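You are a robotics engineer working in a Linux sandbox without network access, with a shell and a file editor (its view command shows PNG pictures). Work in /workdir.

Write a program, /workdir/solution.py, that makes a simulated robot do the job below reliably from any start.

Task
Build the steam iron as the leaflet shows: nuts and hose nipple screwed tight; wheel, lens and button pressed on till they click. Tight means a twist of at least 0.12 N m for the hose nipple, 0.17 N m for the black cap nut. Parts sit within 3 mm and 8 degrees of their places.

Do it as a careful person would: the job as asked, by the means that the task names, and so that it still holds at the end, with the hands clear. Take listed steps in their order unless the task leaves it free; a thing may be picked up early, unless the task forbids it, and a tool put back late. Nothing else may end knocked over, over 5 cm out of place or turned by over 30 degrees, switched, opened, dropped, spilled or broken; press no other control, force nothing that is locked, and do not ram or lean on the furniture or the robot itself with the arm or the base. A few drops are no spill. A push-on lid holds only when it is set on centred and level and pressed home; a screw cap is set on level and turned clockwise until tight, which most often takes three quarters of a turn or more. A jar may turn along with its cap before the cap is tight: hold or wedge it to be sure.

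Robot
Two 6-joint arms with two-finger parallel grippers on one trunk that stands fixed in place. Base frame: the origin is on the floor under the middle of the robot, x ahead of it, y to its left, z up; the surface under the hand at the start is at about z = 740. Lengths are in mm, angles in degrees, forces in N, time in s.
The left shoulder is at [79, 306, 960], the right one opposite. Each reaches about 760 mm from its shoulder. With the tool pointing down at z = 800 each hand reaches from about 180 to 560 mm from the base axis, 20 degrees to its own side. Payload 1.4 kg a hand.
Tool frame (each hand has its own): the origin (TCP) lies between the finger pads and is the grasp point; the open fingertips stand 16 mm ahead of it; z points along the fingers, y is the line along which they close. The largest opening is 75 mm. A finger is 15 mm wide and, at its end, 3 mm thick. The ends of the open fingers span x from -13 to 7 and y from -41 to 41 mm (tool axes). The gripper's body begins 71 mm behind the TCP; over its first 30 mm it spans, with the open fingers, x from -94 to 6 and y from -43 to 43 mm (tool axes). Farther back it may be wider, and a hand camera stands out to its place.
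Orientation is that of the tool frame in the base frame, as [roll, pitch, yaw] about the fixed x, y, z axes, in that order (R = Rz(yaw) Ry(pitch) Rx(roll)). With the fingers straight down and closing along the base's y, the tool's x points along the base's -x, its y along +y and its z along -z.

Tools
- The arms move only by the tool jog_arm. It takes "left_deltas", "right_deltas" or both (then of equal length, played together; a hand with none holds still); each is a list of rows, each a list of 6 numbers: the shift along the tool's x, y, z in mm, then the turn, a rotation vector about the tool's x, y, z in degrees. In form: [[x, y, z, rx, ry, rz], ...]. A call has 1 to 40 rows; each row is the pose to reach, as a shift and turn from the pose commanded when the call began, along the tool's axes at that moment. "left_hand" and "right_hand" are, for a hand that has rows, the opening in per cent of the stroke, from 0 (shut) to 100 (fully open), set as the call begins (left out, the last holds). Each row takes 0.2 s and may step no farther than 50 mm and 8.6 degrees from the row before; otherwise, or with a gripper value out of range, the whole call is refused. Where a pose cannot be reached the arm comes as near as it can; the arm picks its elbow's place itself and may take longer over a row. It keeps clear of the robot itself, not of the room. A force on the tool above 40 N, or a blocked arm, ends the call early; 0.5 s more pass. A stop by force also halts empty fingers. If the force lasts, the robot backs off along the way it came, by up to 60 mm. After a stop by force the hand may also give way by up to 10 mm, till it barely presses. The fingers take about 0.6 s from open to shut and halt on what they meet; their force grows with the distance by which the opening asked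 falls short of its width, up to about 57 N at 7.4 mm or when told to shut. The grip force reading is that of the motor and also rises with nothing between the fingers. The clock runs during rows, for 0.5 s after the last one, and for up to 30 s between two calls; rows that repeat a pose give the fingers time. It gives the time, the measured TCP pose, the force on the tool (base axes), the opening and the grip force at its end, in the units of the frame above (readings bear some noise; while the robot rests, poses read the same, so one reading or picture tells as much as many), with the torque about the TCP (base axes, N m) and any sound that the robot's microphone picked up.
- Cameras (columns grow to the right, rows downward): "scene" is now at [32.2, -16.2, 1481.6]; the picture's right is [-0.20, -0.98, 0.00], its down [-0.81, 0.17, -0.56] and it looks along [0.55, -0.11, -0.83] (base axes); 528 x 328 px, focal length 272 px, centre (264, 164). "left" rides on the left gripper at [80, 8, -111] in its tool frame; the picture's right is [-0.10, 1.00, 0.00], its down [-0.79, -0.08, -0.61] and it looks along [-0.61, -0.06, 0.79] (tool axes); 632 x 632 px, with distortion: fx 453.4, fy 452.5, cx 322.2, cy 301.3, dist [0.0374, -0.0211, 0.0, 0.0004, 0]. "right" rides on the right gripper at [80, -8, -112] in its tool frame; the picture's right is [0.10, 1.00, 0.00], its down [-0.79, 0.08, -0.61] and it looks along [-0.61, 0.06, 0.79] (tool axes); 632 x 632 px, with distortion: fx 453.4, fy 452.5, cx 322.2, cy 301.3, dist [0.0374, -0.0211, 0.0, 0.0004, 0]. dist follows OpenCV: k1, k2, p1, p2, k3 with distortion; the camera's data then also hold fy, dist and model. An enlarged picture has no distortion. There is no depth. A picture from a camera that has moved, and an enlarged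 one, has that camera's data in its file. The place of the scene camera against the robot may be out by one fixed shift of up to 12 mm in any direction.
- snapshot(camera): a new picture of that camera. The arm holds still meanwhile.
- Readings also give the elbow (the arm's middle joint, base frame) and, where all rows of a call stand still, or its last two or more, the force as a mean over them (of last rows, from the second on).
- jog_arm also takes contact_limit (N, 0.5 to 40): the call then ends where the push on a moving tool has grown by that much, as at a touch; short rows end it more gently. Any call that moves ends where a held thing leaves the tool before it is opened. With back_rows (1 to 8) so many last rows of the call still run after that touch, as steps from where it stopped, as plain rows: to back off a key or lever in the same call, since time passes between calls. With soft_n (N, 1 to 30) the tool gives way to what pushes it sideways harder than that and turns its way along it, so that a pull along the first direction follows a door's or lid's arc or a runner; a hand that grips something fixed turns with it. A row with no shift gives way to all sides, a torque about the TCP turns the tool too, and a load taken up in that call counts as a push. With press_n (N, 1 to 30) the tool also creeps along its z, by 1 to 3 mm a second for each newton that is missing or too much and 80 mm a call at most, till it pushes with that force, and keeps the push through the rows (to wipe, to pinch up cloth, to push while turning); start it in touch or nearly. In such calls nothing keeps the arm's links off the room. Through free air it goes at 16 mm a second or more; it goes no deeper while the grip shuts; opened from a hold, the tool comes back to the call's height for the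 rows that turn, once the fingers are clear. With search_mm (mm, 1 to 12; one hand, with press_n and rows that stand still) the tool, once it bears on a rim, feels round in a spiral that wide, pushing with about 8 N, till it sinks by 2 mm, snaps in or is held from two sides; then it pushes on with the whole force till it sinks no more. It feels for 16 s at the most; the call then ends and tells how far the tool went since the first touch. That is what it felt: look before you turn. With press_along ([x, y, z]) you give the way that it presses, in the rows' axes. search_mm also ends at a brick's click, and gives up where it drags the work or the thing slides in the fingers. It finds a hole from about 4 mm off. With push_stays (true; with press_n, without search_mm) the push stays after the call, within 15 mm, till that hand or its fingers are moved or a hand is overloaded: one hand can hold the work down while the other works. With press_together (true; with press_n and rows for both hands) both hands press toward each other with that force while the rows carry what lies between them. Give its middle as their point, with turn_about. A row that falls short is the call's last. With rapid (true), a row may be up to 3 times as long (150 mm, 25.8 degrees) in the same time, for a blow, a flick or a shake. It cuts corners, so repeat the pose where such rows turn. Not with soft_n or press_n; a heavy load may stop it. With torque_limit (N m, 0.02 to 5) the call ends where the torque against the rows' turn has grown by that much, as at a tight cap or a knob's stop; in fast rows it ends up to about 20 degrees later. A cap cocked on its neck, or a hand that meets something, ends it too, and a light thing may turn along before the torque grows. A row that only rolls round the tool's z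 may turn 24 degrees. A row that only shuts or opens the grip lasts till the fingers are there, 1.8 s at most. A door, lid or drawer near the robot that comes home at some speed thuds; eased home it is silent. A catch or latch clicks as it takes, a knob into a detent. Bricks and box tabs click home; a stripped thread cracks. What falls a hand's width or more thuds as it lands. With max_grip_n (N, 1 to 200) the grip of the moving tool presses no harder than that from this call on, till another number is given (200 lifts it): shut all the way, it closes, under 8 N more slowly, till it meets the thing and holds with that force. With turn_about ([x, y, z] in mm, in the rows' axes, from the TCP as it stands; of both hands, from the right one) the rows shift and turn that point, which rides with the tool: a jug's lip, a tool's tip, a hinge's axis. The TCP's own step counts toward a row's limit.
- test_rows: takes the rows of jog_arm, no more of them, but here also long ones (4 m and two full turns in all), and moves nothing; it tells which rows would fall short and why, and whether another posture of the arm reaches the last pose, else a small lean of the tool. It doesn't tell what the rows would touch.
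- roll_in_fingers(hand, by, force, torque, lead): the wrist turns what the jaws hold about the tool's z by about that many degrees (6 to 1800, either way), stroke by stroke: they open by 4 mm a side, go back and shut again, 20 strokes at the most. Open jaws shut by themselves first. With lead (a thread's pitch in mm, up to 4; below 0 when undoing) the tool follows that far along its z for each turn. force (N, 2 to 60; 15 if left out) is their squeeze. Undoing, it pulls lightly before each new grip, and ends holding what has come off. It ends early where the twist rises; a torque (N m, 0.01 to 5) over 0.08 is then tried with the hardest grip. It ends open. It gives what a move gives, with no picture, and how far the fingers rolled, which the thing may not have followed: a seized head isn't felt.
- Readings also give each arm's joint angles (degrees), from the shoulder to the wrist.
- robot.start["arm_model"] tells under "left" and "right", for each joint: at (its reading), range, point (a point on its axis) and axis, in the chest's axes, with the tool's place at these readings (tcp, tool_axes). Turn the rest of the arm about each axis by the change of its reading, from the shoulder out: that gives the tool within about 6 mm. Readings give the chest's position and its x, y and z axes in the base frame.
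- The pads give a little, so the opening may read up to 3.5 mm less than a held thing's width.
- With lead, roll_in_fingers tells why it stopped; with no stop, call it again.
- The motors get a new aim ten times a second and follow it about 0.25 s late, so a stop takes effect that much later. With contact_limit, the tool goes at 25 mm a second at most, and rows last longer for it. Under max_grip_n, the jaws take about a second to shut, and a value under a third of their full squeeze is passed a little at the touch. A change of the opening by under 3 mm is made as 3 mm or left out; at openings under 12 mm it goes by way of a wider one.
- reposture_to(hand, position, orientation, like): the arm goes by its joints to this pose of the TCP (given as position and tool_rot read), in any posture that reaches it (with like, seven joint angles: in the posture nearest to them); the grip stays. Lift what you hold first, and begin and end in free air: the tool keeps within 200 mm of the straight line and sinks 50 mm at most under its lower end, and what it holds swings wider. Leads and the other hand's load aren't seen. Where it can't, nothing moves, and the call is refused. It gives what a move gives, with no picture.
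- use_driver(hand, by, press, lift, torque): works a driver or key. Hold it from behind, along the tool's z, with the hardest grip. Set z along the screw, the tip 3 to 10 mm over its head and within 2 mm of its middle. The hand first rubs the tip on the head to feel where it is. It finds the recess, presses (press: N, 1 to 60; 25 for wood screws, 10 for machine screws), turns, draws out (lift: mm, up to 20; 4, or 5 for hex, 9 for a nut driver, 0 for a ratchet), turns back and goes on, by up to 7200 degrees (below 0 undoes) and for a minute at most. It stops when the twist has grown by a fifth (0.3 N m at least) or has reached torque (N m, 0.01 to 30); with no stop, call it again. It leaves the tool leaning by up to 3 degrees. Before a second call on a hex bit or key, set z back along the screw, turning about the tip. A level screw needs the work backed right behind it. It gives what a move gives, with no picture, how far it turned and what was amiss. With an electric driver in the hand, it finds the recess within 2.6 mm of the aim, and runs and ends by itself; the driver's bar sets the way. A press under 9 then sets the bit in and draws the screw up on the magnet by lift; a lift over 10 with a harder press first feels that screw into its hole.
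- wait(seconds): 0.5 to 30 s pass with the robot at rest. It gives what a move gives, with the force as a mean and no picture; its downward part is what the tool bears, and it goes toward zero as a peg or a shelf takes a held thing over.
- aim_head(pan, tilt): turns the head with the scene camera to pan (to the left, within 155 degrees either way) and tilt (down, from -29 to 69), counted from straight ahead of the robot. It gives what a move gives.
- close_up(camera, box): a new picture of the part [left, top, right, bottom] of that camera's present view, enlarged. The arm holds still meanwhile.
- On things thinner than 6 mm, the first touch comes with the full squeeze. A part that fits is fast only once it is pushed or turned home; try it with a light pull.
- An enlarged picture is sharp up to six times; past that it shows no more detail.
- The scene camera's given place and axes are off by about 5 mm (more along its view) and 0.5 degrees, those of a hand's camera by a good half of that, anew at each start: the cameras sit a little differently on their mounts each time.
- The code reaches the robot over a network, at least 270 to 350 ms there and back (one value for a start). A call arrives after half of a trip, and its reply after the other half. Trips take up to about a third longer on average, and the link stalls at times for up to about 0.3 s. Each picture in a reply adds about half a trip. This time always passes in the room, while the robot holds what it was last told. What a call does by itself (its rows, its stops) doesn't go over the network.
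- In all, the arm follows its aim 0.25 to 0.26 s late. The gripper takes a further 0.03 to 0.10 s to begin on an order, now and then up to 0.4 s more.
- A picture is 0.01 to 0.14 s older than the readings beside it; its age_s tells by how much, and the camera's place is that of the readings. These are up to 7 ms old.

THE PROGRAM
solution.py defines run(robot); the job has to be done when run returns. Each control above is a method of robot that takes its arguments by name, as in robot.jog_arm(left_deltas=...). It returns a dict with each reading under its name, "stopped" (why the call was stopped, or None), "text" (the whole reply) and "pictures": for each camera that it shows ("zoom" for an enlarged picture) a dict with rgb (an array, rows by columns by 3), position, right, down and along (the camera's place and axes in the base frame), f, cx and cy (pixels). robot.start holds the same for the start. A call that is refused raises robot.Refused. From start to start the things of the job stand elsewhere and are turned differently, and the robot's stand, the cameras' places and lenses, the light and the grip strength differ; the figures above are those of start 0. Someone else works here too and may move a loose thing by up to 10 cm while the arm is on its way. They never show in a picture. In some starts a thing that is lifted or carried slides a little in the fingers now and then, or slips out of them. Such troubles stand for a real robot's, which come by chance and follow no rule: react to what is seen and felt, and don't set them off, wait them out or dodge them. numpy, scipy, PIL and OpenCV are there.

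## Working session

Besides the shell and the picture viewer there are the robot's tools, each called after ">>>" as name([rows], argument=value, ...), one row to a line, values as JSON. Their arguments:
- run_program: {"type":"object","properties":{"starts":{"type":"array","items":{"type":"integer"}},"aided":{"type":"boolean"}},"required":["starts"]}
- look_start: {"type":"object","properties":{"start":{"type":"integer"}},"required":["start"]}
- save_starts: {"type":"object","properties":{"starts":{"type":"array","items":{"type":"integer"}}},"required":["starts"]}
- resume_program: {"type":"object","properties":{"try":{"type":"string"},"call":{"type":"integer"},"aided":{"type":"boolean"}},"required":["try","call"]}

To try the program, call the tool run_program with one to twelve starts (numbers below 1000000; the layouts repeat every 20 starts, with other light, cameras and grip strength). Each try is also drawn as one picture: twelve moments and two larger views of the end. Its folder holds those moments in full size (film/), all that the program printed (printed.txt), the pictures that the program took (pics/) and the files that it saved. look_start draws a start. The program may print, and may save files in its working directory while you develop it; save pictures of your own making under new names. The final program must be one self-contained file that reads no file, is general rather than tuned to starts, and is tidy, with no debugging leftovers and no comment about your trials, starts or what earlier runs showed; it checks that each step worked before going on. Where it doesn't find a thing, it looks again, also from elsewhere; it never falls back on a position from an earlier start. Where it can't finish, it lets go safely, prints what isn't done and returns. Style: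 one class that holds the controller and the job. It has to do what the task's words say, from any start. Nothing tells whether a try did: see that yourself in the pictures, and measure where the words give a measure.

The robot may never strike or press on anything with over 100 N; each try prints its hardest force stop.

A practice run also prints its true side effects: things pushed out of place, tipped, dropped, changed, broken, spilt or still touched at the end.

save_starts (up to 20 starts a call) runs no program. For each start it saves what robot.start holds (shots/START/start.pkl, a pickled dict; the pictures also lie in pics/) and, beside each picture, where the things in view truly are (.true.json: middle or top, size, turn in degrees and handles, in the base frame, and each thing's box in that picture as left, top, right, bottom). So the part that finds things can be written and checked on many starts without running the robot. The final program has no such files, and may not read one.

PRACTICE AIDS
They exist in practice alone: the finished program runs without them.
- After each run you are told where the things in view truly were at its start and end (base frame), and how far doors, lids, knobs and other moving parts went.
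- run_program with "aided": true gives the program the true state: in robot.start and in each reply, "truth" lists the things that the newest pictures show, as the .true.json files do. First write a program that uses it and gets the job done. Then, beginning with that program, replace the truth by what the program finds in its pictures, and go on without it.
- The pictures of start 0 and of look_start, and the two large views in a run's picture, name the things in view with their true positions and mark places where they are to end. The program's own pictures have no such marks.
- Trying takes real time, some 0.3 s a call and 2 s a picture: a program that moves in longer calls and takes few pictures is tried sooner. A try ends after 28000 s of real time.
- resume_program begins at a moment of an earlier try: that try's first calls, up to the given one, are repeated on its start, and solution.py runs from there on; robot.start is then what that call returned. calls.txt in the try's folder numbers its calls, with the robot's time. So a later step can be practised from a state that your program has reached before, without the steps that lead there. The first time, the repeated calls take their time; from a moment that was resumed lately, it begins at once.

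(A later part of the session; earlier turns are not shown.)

```bash
cd /workdir; cat src/h_robot.py | sed -n 1,640p
```

```text
# ----------------------------------------------------------------------------- the controller and the job

CLEAR = STUD_TOP + 20
# How far a part that would hide the iron is held to the side while the iron is sought.
ASIDE = {'cover': 95, 'handle': 45}
# Where a part is aimed, from its seat, in one trial after the other, and how much of the earlier misses is made up for.
TRIALS = ((0, 0, 0), (0, 0, 0.6), (0, 0, 0), (0, 0, 0.9), (0.8, 0, 0.3), (-0.4, 0.7, 0.3), (-0.4, -0.7, 0.3))
# The force in N that takes a part home, by the way that its step ends.
PUSH = {'snap': 24, 'push': 16, 'screw': 4}
# For each joint: how far it trails its command, how far it hangs off it, and its play against the motor.
FRICTION = np.radians([[0.62, 0], [1.3, -0.22], [0.87, -0.19], [0.84, 0], [0.85, 0], [0.77, 0]])
PLAY = np.radians([0.18, 0.03, 0.03, 0.1, 0.11, 0.07])
# With the elbow below this angle the arm follows its command less well.
STRETCHED = np.radians(42)
# The weight of the heavier parts in N, and how far each joint gives under a N mm.
WEIGHT = {'element': 1.4, 'plate': 1.9, 'cover': 2.7, 'handle': 0.6}
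GIVE = 1e-3 / np.array([80, 80, 80, 10, 10, 10])
# The most that friction in the wrist adds to the reading of a twist, in N m.
WRIST_DRAG = 0.17
# The readings' error: a pose that holds only nearby, offsets of the joints, and a shift of the whole arm.
NEARBY = spread(1.2, 1.2, 1.2, 0.35, 0.35, 0.35)
ERROR = block_diag(NEARBY, np.radians(1.6) ** 2 * np.eye(6), np.diag([100.0, 100.0, 9.0]))


class IronBuilder:
    def __init__(self, robot):
        self.robot, self.reading = robot, robot.start
        self.command = {hand: self.read(hand) for hand in SIDE}
        self.angles = {hand: joints(hand, self.read(hand)) for hand in SIDE}
        self.error, self.error_doubt = {}, {}
        self.doubt_readings()
        self.friction = {hand: FRICTION.copy() for hand in SIDE}
        self.friction_doubt = {hand: np.tile(np.radians(0.18) ** 2 * np.eye(2), (6, 1, 1)) for hand in SIDE}
        self.frames, self.shapes, self.doubts = {}, {}, {}
        self.fixtures, self.views = [(ROBOT, np.eye(4))], {}
        self.edge = self.top = self.bare = self.station = None
        self.parked, self.watching, self.unladen, self.hold = set(), set(), {}, None
        self.disturbed, self.trouble_at = set(), np.array([400.0, 0.0, TABLE])
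        self.done, self.snapped, self.let_go_at = 0, False, 0.0

    # ------------------------------------------------------------------------- the arms

    def call(self, tool, **arguments):
        reply = getattr(self.robot, tool)(**arguments)
        self.snapped |= re.search('heard:.*(snap|click)', reply['text']) is not None
        if 'left_position' in reply:
            self.reading = reply
            for hand in SIDE:
                motors = joints(hand, self.read(hand))
                self.angles[hand] = self.angles[hand].clip(motors - PLAY, motors + PLAY)
        return reply

    def read(self, hand):
        R = Rotation.from_euler('xyz', self.reading[hand + '_tool_rot'], degrees=True)
        return pose(self.reading[hand + '_position'], R.as_matrix())

    def width(self, hand):
        return self.reading[hand + '_gripper_width']

    def doubt_readings(self):
        for hand in SIDE:
            self.error[hand], self.error_doubt[hand] = np.zeros(len(ERROR)), ERROR.copy()

    def tool(self, hand, error=None):
        """Where the tool truly is, as far as the readings' error is known."""
        error = self.error[hand] if error is None else error
        return pose(error[12:]) @ nudged(forward(hand, self.angles[hand] + error[6:12]), error[:6])

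    def aim(self, hand, T):
        """What the joints read when the tool is truly at T."""
        error, T = self.error[hand], np.array(T)
        T[..., :3, 3] -= error[:3] + error[12:]
        T[..., :3, :3] = Rotation.from_rotvec(-error[3:6]).as_matrix() @ T[..., :3, :3]
        return joints(hand, T) - error[6:12]

    def effort(self, hand, T):
        return strain(self.aim(hand, T))

    def sag(self, hand, angles):
        """How far the joints give under what the hand holds."""
        return sum(WEIGHT.get(kind_of(name), 0) * slopes(lambda q: forward(hand, q) @ self.frames[name][1], angles)[2]
                   for name in self.carried(hand)) * GIVE

    def resync(self, hand):
        """Makes the command known again after a call that chose its own end."""
        angles = self.angles[hand] + self.friction[hand][:, 1] + self.sag(hand, self.angles[hand])
        T = forward(hand, angles.clip(JOINT_LOW - 0.05, JOINT_HIGH + 0.05))
        self.command[hand] = self.read(hand)
        with contextlib.suppress(self.robot.Refused):
            self.call('reposture_to', hand=hand, position=T[:3, 3].tolist(),
                      orientation=Rotation.from_matrix(T[:3, :3]).as_euler('xyz', degrees=True).tolist())
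            self.command[hand] = T

    def jog(self, hand, poses, opening=None, **options):
        """Commands these poses, a row each, and gives the last reply."""
        rows, last = [], self.command[hand]
        for T in poses:
            change = gap(last, T)
            rows += [nudged(last, share * change) for share in np.linspace(0, 1, int(span(change) / 48) + 2)[1:]]
            last = T
        if opening is not None:
            options[hand + '_hand'] = float(np.clip(opening / 0.75, 0, 100))
        for first in range(0, len(rows), 40):
            twists = [pose_twist(inverse(self.command[hand]) @ T) for T in rows[first:first + 40]]
            options[hand + '_deltas'] = [np.r_[t[:3], np.degrees(t[3:])].round(3).tolist() for t in twists]
            reply = self.call('jog_arm', **options)
            self.command[hand] = rows[first + len(twists) - 1]
            if 'out of reach' in reply['text']:
                reply = dict(reply, stopped='out of reach')
            if reply['stopped']:
                self.resync(hand)
                break
        self.parked.discard(hand)
        self.watching.discard(hand)
        return reply

    def drive(self, hand, goals, opening=None, learn=True, **options):
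        """Takes the joints through their goals, leading each by its friction band."""
        band, hang = self.friction[hand].T
        start = self.angles[hand]
        reached, sense, commands = start, np.zeros(6), []
        for goal in goals:
            driven = np.abs(goal - reached) > np.where((goal - reached) * sense > 0, 0, np.radians(0.12))
            self.angles[hand] = np.where(driven & ((goal - reached) * sense < 0), reached, self.angles[hand])
            sense = np.where(driven, np.sign(goal - reached), sense)
            reached = np.where(driven, goal, reached)
            commands.append(forward(hand, reached + sense * band + hang + self.sag(hand, reached)))
        reply = self.jog(hand, commands + commands[-1:], opening, **options)
        if learn and not reply['stopped'] and reached[2] > STRETCHED:
            lag = joints(hand, self.command[hand]) - self.angles[hand] - self.sag(hand, reached)
            for k in np.flatnonzero(np.abs(reached - goals[max(len(goals) - 4, 0)] if len(goals) > 3 else reached - start) > np.radians(0.5)):
                sight, doubt = np.array([sense[k], 1.0]), self.friction_doubt[hand][k]
                variance = sight @ doubt @ sight + np.radians(0.2) ** 2
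                gain, bound = doubt @ sight / variance, 2 * np.sqrt(variance)
                self.friction[hand][k] += gain * np.clip(lag[k] - sight @ self.friction[hand][k], -bound, bound)
                doubt += np.diag(np.radians([0.02, 0.04]) ** 2) - np.outer(gain, sight @ doubt)
        return reply

    def follow(self, hand, *legs, speed=42.0, last=1.5, opening=None, **options):
        """Runs along legs of true poses and slows down between them."""
        goals = []
        for leg in legs:
            path = self.aim(hand, leg)
            goals += paced(hand, path.clip(JOINT_LOW - 0.03, JOINT_HIGH + 0.03), speed, last if leg is legs[-1] else 8.0)
        reply = self.drive(hand, goals, opening, **options)
        if reply['stopped']:
            raise RuntimeError('the %s arm was stopped: %s' % (hand, reply['stopped']))
        return reply

    def move(self, hand, goal, **options):
        return self.follow(hand, line(self.tool(hand), goal), **options)

    def miss(self, hand, goal, point, long=False, swinging=False):
        """The weighted error of a point that rides with the tool, and how the joints change it.

        With swinging, it is the error that is left once the shoulder has taken the point to the goal's height.
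        """
        J = slopes(lambda angles: forward(hand, angles) @ pose(point), self.angles[hand])
        if swinging:
            J[:2] -= np.outer(J[:2, 1] / J[2, 1], J[2])
        J *= np.array([1, 1, 0.15 if swinging else 0.45, 20, 20, 48 if long else 4])[:, None]
        return J @ (self.aim(hand, goal) - self.angles[hand]), J

    def settle(self, hand, goal, tolerance, *measure):
        """Corrects what friction left over, with those joints that do it best."""
        short = np.zeros(6)
        for _ in range(5):
            miss, J = self.miss(hand, goal, *measure)
            if np.linalg.norm(miss) < tolerance:
                return
            scatter = (J ** 2).sum(0) * np.radians([0.1, 0.18, 0.25, 0.18, 0.13, 0.14]) ** 2
            ways = []
            for chosen in map(np.array, list(itertools.product((False, True), repeat=6))[1:]):
                step = np.zeros(6)
                step[chosen] = np.linalg.solve(J[:, chosen].T @ J[:, chosen] + 300 * np.eye(chosen.sum()), miss @ J[:, chosen])
                step = (self.angles[hand] + step).clip(JOINT_LOW - 0.03, JOINT_HIGH + 0.03) - self.angles[hand]
                ways.append((((miss - J @ step) ** 2).sum() + 0.6 * scatter[chosen].sum() + 300 * step @ step, step))
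            step = min(ways, key=lambda way: way[0])[1]
            run_up = np.sign(step) * np.maximum(np.abs(step), np.radians(0.55))
            shares = (0.6, 0.3, 0) if np.allclose(run_up, step) else (1, 1, 0.6, 0.3, 0)
            end = self.angles[hand] + step + short * (short * step > 0)
            self.drive(hand, [end - share * run_up for share in shares])
            if end[2] < STRETCHED:
                short = np.where(step, end - self.angles[hand], short).clip(-0.02, 0.02)

    def carried(self, hand):
        return [name for name in self.shapes if self.frames[name][0] == hand]

    def aloft(self, hand, T, height, fits=lambda T: True):
        """T raised to a height, and drawn in as far as it takes for the arm to reach it and for it to fit."""
        T = lifted(T, max(height - T[2, 3], 0))
        inward = pose(-4 * unit((T[:3, 3] - arm_base(hand)) * [1, 1, 0]))
        for _ in range(60):
            if self.aim(hand, T)[2] > JOINT_LOW[2] and fits(T):
                break
            T = inward @ T
        return T

    def route(self, hand, goal):
        """The legs of a way up, over everything, past the leaflet and down to the goal."""
        bulk = np.vstack([gripper_shape(75)['skin']]
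                         + [apply(self.frames[name][1], self.shapes[name]['skin']) for name in self.carried(hand)])
        tall = solid_world([body for body in self.fixtures if body[0] is LEAFLET] or [(ROBOT, np.eye(4))])['solids']
        start = self.tool(hand)
        height = TABLE + CLEAR - min((bulk @ T[2, :3]).min() for T in (start, goal))
        up, down = ([self.aloft(hand, T, z) for z in np.linspace(T[2, 3], max(height, T[2, 3]), 20)] for T in (start, goal))
        over = [self.aloft(hand, forward(hand, q), height, lambda T: distance(tall, apply(T, bulk), 15) >= 15)
                for q in np.linspace(joints(hand, up[-1]), joints(hand, down[-1]), 40)]
        over = up[-1:] + over + down[-1:]
        return [leg for leg in (up, over, down[::-1]) if leg is over or span(gap(leg[0], leg[-1])) > 1]

    def travel(self, hand, goal, opening=None):
        for other in set(SIDE) - self.parked - {hand}:
            self.park(other)
        self.follow(hand, *self.route(hand, goal), opening=opening)
        self.renew_nearby(hand)

    def renew_nearby(self, hand):
        """Drops that part of the readings' error which held only where the hand was."""
        self.error[hand][:6] = self.error_doubt[hand][:6] = self.error_doubt[hand][:, :6] = 0
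        self.error_doubt[hand][:6, :6] = NEARBY

    def park(self, hand):
        """Takes an arm out of the other's way and out of the head camera's view; what it holds stays over the table."""
        place = np.array([130, 590 * SIDE[hand], 950])
        if self.carried(hand):
            places = spots((self.edge[0, 3] + 110,), np.arange(520, 100, -20) * SIDE[hand], 950)
            place = next((point for point in places if lies_on(self.top, point + circle(90, 0, 8))), places[-1])
        self.follow(hand, *self.route(hand, self.aloft(hand, tool_pose(place, bearing(hand, place)), 0)), last=8.0)
        self.parked.add(hand)

    def rise(self, hand, height):
        T = self.tool(hand)
        self.follow(hand, [self.aloft(hand, T, z) for z in np.linspace(T[2, 3], height, 20)], speed=25.0, last=5.0)

    def push(self, hand, force, **options):
        """Pushes straight down for a moment."""
        self.call('jog_arm', press_n=force, press_along=(-self.read(hand)[2, :3]).tolist(), **options,
                  **{hand + '_deltas': [[0] * 6] * 10})
        self.resync(hand)

    def set_fingers(self, hand, opening):
        self.jog(hand, [self.command[hand]], opening)

    def relax(self, hand):
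        """Stops pushing."""
        self.drive(hand, [self.angles[hand]])

    def open_fingers(self, hand, opening):
        self.friction[hand], self.friction_doubt[hand] = self.unladen.pop(hand, (self.friction[hand], self.friction_doubt[hand]))
        self.relax(hand)
        self.set_fingers(hand, opening)

    # ------------------------------------------------------------------------- the eyes

    def where(self, name):
        return world_pose(self.frames, name)

    def add(self, name, parent, T, doubt):
        self.frames[name], self.shapes[name], self.doubts[name] = (parent, T), SHAPES[kind_of(name)], doubt

    def forget(self, name):
        del self.frames[name], self.shapes[name], self.doubts[name]
        self.disturbed.discard(name)

    def loose(self):
        return [name for name in self.shapes if self.frames[name][0] is None and name != IRON]

    def assembly(self):
        return [name for name in self.shapes if IRON in lineage(self.frames, name)]

    def world(self, without=()):
        """Everything that stands on the table, as one shape."""
        return solid_world(self.fixtures + [(shape, self.where(name)) for name, shape in self.shapes.items()
                                            if name not in without and self.frames[name][0] not in SIDE])

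    def tray_under(self, point):
        for shape, T in self.fixtures:
            if shape is TRAY and (np.abs(apply(inverse(T), point)[:2]) < (160, 133)).all():
< truncated lines 282-422 >
...']
        self.frames['scene camera'], self.doubts['scene camera'] = (None, head), spread(7, 7, 7, 0.5, 0.5, 0.5)
        uv = project(self.views['scene'], head, spots((190, 850), (-680, 680), TRAY_FLOOR))[0]
        low, high, tile = uv.min(0).clip(0), uv.max(0).clip(None, size), size / 4
        counts = np.ceil((high - low) / (tile - 3)).astype(int)
        corners = itertools.product(*(np.linspace(a, b, n) for a, b, n in zip(low, high - tile, counts)))
        return table_map([self.close_up('scene', corner, tile) for corner in corners], head)

    def survey(self):
        """Finds the table's edge, the trays, the leaflet, the iron and the parts that are still loose."""
        view, camera = self.head_map()
        colours = colour_maps(view['image'])
        bench = max(blobs(colours['ground'] > 0.5, 9, 0), key=cv2.contourArea)
        free = cv2.fillConvexPoly(np.zeros(view['image'].shape[:2], np.uint8), cv2.convexHull(bench), 1)
        self.edge = near_edge(bench)
        self.fixtures = [(ROBOT, np.eye(4))] + [(TRAY, T) for T in find_trays(colours, camera[:3, 3])]
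        paper = (np.maximum(colours['white'], colours['steel']) > 0.5) & (free > 0)
        for outline in sorted((b for b in blobs(paper, 15, 8000) if b[:, 1].min() < 100), key=len)[-1:]:
            self.fixtures.append((LEAFLET, near_edge(outline)))
            beyond = apply(inverse(near_edge(outline)), map_points(*outline.T[::-1]))[:, 0] > -4
            cv2.fillConvexPoly(free, cv2.convexHull(outline[beyond]), 0)
        before = [(kind_of(name), self.where(name)[:2, 3]) for name in self.loose() if name not in self.disturbed]
        first, self.top = IRON not in self.shapes, free.copy()
        for name in self.loose():
            self.forget(name)
        if not self.find_iron(view, camera) and not any(self.find_iron(*other) for other in self.hand_maps()):
            raise RuntimeError('the iron was not found')
        for name in self.assembly():
            paint(free, view, camera, self.where(name), self.shapes[name], 0)
        for kind in SWATCHES:
            names = [name for name in names_of(kind) if name not in self.shapes]
            z = TRAY_FLOOR + RIB_HEIGHT * (kind == 'washer')
            guesses = likely_poses(view, camera, colours, kind, z, free > 0, len(names) + 2) if names else []
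            found = sorted((refined(view, camera, kind, T, score, {}) for score, T in guesses), key=lambda found: -found[0])
            self.log('survey', kind, [(round(float(score), 2), T[:2, 3].round().tolist()) for score, T in found]) if names else 0  #dev
            for name, (score, T) in zip(names, found):
                if score > 0.3:
                    paint(free, view, camera, T, SHAPES[kind], 0)
                    self.add_loose(name, T, camera[:3, 3])
        self.disturbed = {name for name in self.loose() if not first and not any(
            kind == kind_of(name) and np.linalg.norm(place - self.where(name)[:2, 3]) < 10 for kind, place in before)}
        self.bare = cv2.blur(np.where(free, colours['ground'], 1) * self.top, (15, 15)) > 0.4

    def find_iron(self, view, camera):
        """Seeks the iron on a map, by the large parts that it bears and where it stood last; tells whether it was found."""
        fitted = {name: self.frames[name][1] for name in self.assembly() if name != IRON}
        marks = {kind_of(name): T for name, T in fitted.items() if kind_of(name) in ('cover', 'handle')} or {IRON: np.eye(4)}
        guesses, colours = [(0.6, self.where(IRON))] if IRON in self.shapes else [], colour_maps(view['image'])
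        for kind, place in marks.items():
            found = likely_poses(view, camera, colours, kind, TABLE + place[2, 3], self.top > 0, 4)
            guesses += [(0.6 if fitted else score, lifted(T, -place[2, 3])) for score, T in found]
        found = [refined(view, camera, IRON, T, score, fitted) for score, T in guesses]
        self.log('survey iron', [(round(float(score), 2), T[:2, 3].round().tolist(), round(np.degrees(yaw_of(T)))) for score, T in found])  #dev
        score, T = max(found, key=lambda found: found[0], default=(0, None))
        if score < (0.25 if fitted else 0.44):
            return False
        self.add(IRON, None, T, spread(3, 3, 0.1, 0.05, 0.05, 2))
        return True

    def add_loose(self, name, T, eye):
        """Takes note of a part that was seen from eye as if it stood in a tray."""
        tray, on_rib = self.tray_under(T[:3, 3]), kind_of(name) == 'washer'
        if tray is None:
            T, on_rib = pose((T[:3, 3] - eye) * (TABLE - T[2, 3]) / (T[2, 3] - eye[2])) @ T, False
        if on_rib:
            self.fixtures.append((RIB, level(T[:3, 3], yaw_of(tray))))
        self.add(name, None, T, spread(3, 3, 4 if on_rib else 0.1, 0.05, 0.05, 2 * (kind_of(name) in LONG)))

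    def hand_maps(self):
        """Maps of the table from a hand: over the place of the last trouble, the iron, the middle and the trays."""
        places = [self.trouble_at, *(self.where(name)[:3, 3] for name in self.assembly()[:1]), apply(self.edge, (230, 0, 0))]
        for place in places + [T[:3, 3] for shape, T in self.fixtures if shape is TRAY]:
            hand = self.approach(np.r_[place[:2], TABLE], 200)
            if hand:
                self.snapshot(hand)
                self.frames[hand] = (None, self.tool(hand))
                picture = self.close_up(hand, np.zeros(2), self.views[hand]['size'])
                view, camera = table_map([picture], self.where(hand + ' camera'))
                seen = view['seen'].astype(np.uint8)
                paint(seen, view, camera, self.tool(hand), dict(hulls=gripper_shape(75, 0.08)['hulls'][:8]), 0)
                yield dict(view, seen=seen > 0), camera

    def approach(self, point, distance, without=()):
        """Gives the hand that does it with most ease a free view of a point; gives that hand, or None."""
        ways, world = [], self.world(without)
        for hand, extra in itertools.product([hand for hand in SIDE if not self.carried(hand)], (0, 50, 110)):
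            for T in self.viewpoints(hand, point, distance + extra, (-13, 0, 13, 24, 35), (distance + extra) / 2 - 24)[:60]:
                eye = apply(T, self.frames[hand + ' camera'][1][:3, 3])
                hidden, slant = blocked(world, eye, point + circle(10, 6, 6), 0).mean(), max(unit(eye - point)[2] ** -2, 1.25)
                ways.append((self.effort(hand, T) + extra / 40 + 2 * (hand in self.parked) + 12 * hidden + 4 * slant, hand, T))
        if ways:
            _, hand, T = min(ways, key=lambda way: way[0])
            self.travel(hand, T, 75)
            return hand
        return None

    def search(self, name):
        """Seeks a part that may lie anywhere and anyhow, by its colours, and tells whether it was found."""
        kind, world, refuted = kind_of(name), self.world(), []
        for view, camera in itertools.chain([self.head_map()], self.hand_maps()):
            colours, eye, found = colour_maps(view['image']), camera[:3, 3], []
            evidence = np.max([colours[tint] for tint in tints_of(kind)], 0) * self.top * view['seen']
            known = np.ones(evidence.shape, np.float32)
            for other in self.shapes:
                if tints_of(kind) & tints_of(kind_of(other)):
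                    paint(known, view, camera, self.where(other), self.shapes[other], 0.2)
            for shape, T in self.fixtures:
                if shape is LEAFLET:
                    paint(known, view, camera, T, shape, 0)
            evidence = (evidence * cv2.erode(known, np.ones((9, 9), np.uint8))).astype(np.float32)
            for pixel in peaks(evidence, radius_of(SHAPES[kind]), 8):
                target = map_points(pixel[1], pixel[0])
                floor = support_along(world, eye, np.r_[target[:2], self.floor(target)])
                guesses = covering_poses(view, camera, evidence, kind, pixel, floor)
                found.append((guesses[0][0] - np.linalg.norm((target - self.trouble_at)[:2]) / 2000, guesses))
            self.log('search', name, [(round(float(score), 2), guesses[0][1][:3, 3].round().tolist()) for score, guesses in found])  #dev
            for score, guesses in sorted(found, key=lambda found: -found[0])[:4]:
                place = apply(guesses[0][1], middle_of(SHAPES[kind]))
                if score > 0.08 and sum(np.linalg.norm(place - other) < 25 for other in refuted) < 2:
                    if self.examine(name, [guess[1:] for guess in guesses[:60]]):
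                        return True
                    refuted.append(place)
        return False

    def examine(self, name, guesses):
        """Looks at a loose part from nearby, finds which of the guessed poses it has, and tells whether it is there."""
        kind, shape = kind_of(name), SHAPES[kind_of(name)]
        self.add(name, None, guesses[0][0], resting_doubt(*guesses[0]))
        self.disturbed.discard(name)
        centre, zoom = apply(guesses[0][0], middle_of(shape)), 1.5 if kind in LONG else 2.5
        hand = self.approach(centre, 45 + radius_of(shape), [name])
        if hand:
            self.frames.update({arm: (None, self.tool(arm)) for arm in SIDE})
            self.snapshot(hand)
            views = [self.views[hand], self.enlarge(hand, centre, zoom), self.enlarge('scene', centre, 4)]
            prior = self.error_slopes(hand) @ self.error_doubt[hand] @ self.error_slopes(hand).T
            self.keep(hand, name, views, guesses, prior)  #dev
            fits = [fit({**self.frames, name: (None, T)}, {**self.shapes, hand: gripper_shape(75)}, [(view, name) for view in views],
                        {hand: prior, name: resting_doubt(T, flat)}, [(view, [name]) for view in views]) for T, flat in guesses]
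            shares, counts = np.moveaxis([support for _, support, _ in fits], 2, 0)
            scores = 0.2 + ((shares - 0.2) * counts / (np.median(counts, 0) + 15)).mean(1)
            scores += [0.04 * flat + 0.04 * (T[2, 2] > 0.85) - 0.04 * (T[2, 2] < -0.85 and kind in LONG) for T, flat in guesses]
            T, flat = fits[scores.argmax()][0][name][1], guesses[scores.argmax()][1]
            self.log('examine', name, ['%.2f:%d%s' % (scores[k], np.degrees(lean_of(fits[k][0][name][1])), 'F' * int(guesses[k][1])) for k in np.argsort(-scores)[:9]], T[:3, 2:].T)  #dev
            self.truth_of(name)  #dev
            self.add(name, None, T, resting_doubt(T, flat) / 4)
            if scores.max() > 0.53 and self.look(hand, [name], centre, zoom):
                return True
        self.forget(name)
        return False

    # ------------------------------------------------------------------------- choosing the way

    def part_for(self, index):
        """The part for a step: the one that is under way, or else the nearest of its kind, set upright if it fell."""
        kind = KINDS[index]
        for _ in range(8):
            names = [name for name in self.shapes if kind_of(name) == kind]
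            begun = [name for name in names if self.frames[name][0] in SIDE or name in self.assembly()[index + 1:]]
            loose = sorted((name for name in names if self.frames[name][0] is None), key=lambda name: self.where(name)[0, 3])
            if begun:
                return begun[0]
            if not loose:
                if not self.search(min(set(names_of(kind)) - set(names))):
                    raise RuntimeError('no %s was found' % kind)
                continue
            name, T = loose[0], self.where(loose[0])
            if name in self.disturbed:
                self.trouble_at = middle = apply(T, middle_of(self.shapes[name]))
                floor = np.r_[middle[:2], self.floor(middle)]
                if lean_of(T) < 0.8:
                    self.examine(name, [(lying(self.shapes[name], R, floor), flat) for R, flat in attitudes(kind, [yaw_of(T)])])
                else:
                    self.forget(name)
            elif lean_of(T) > np.radians(1.5) or T[2, 3] > self.floor(T[:3, 3]) + 14:
                self.set_upright(name)
            else:
                return name
        raise RuntimeError('the %s does not stand upright' % kind)

    def takings(self, name):
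        """By hand, hold and spin: the cost of gripping a part where it stands."""
        grips, widths, costs, _ = holds(kind_of(name))
        tools, world, fixtures = self.where(name) @ spins(kind_of(name)) @ grips[:, None], self.world(), self.world(self.shapes)
        efforts = {hand: self.effort(hand, tools) + self.effort(hand, lifted(tools, 12)) for hand in SIDE}
        room = np.full(tools.shape[:2], np.inf)
        for k in zip(*np.nonzero(np.isfinite(np.minimum(*efforts.values())))):
            room[k] = costs[k[0]] + crowding(tools[k], opening_for(widths[k[0]], 5.5), world, TABLE)
            room[k] += crowding(tools[k], widths[k[0]], fixtures, TABLE) if np.isfinite(room[k]) else 0
        return {hand: room + efforts[hand] for hand in SIDE}

    def puttings(self, index, irons):
        """By hand, pose of the iron, hold and spin: the cost of putting a step's part on."""
        tools, costs = seatings(index)
        able = np.isfinite(costs)
        low = irons[:, None] @ tools[able]
        high = lifted(low, CLEAR - STEPS[index][1][2])
        body = (low[..., 0, :] @ np.c_[cuboid((-94, 108), (-40, 40), (-110,)), np.ones(4)].T).min(-1)
        result = {hand: np.full((len(irons), *costs.shape), np.inf) for hand in SIDE}
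        for hand in SIDE:
            result[hand][:, able] = np.where(body > 180, costs[able], np.inf) + self.effort(hand, low) + self.effort(hand, high)
        return result

    def choose_station(self):
        """The place of the iron at which the remaining steps are done with the least strain."""
        now, world = self.where(IRON), self.world(self.assembly())
        places = [self.edge @ level((x, y - self.edge[1, 3], 0), np.radians(yaw))
                  for x in range(55, 240, 20) for y in range(-240, 241, 20) for yaw in range(-180, 180, 15)]
        places = np.array([now] + [T for T in places if apply(inverse(self.edge) @ T, SHAPES[IRON]['skin'])[:, 0].min() > -8
                                   and clearance(SHAPES[IRON], T, world, 15) >= 15])
        total = np.array([0] + [(8 if self.done else 2) + 0.3 * abs(wrap(yaw_of(T) - yaw_of(now))) for T in places[1:]])
        for index in range(self.done, len(STEPS)):
            kind, putting = STEPS[index][0], self.puttings(index, places)
            ways = [8 + (holds(kind)[2] + putting[hand].min(2)).min(1) for hand in SIDE]
            for name in [name for name in self.loose() if kind_of(name) == kind][:1]:
                ways += [(taking.min(1) + putting[hand].min(2)).min(1) for hand, taking in self.takings(name).items()]
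            total += np.min(ways, 0).clip(None, 60)
            if kind in TIGHT:
                total += 20 / (0.3 + np.max([(putting[hand][:, 0] < 4).sum(1) for hand in SIDE], 0))
```

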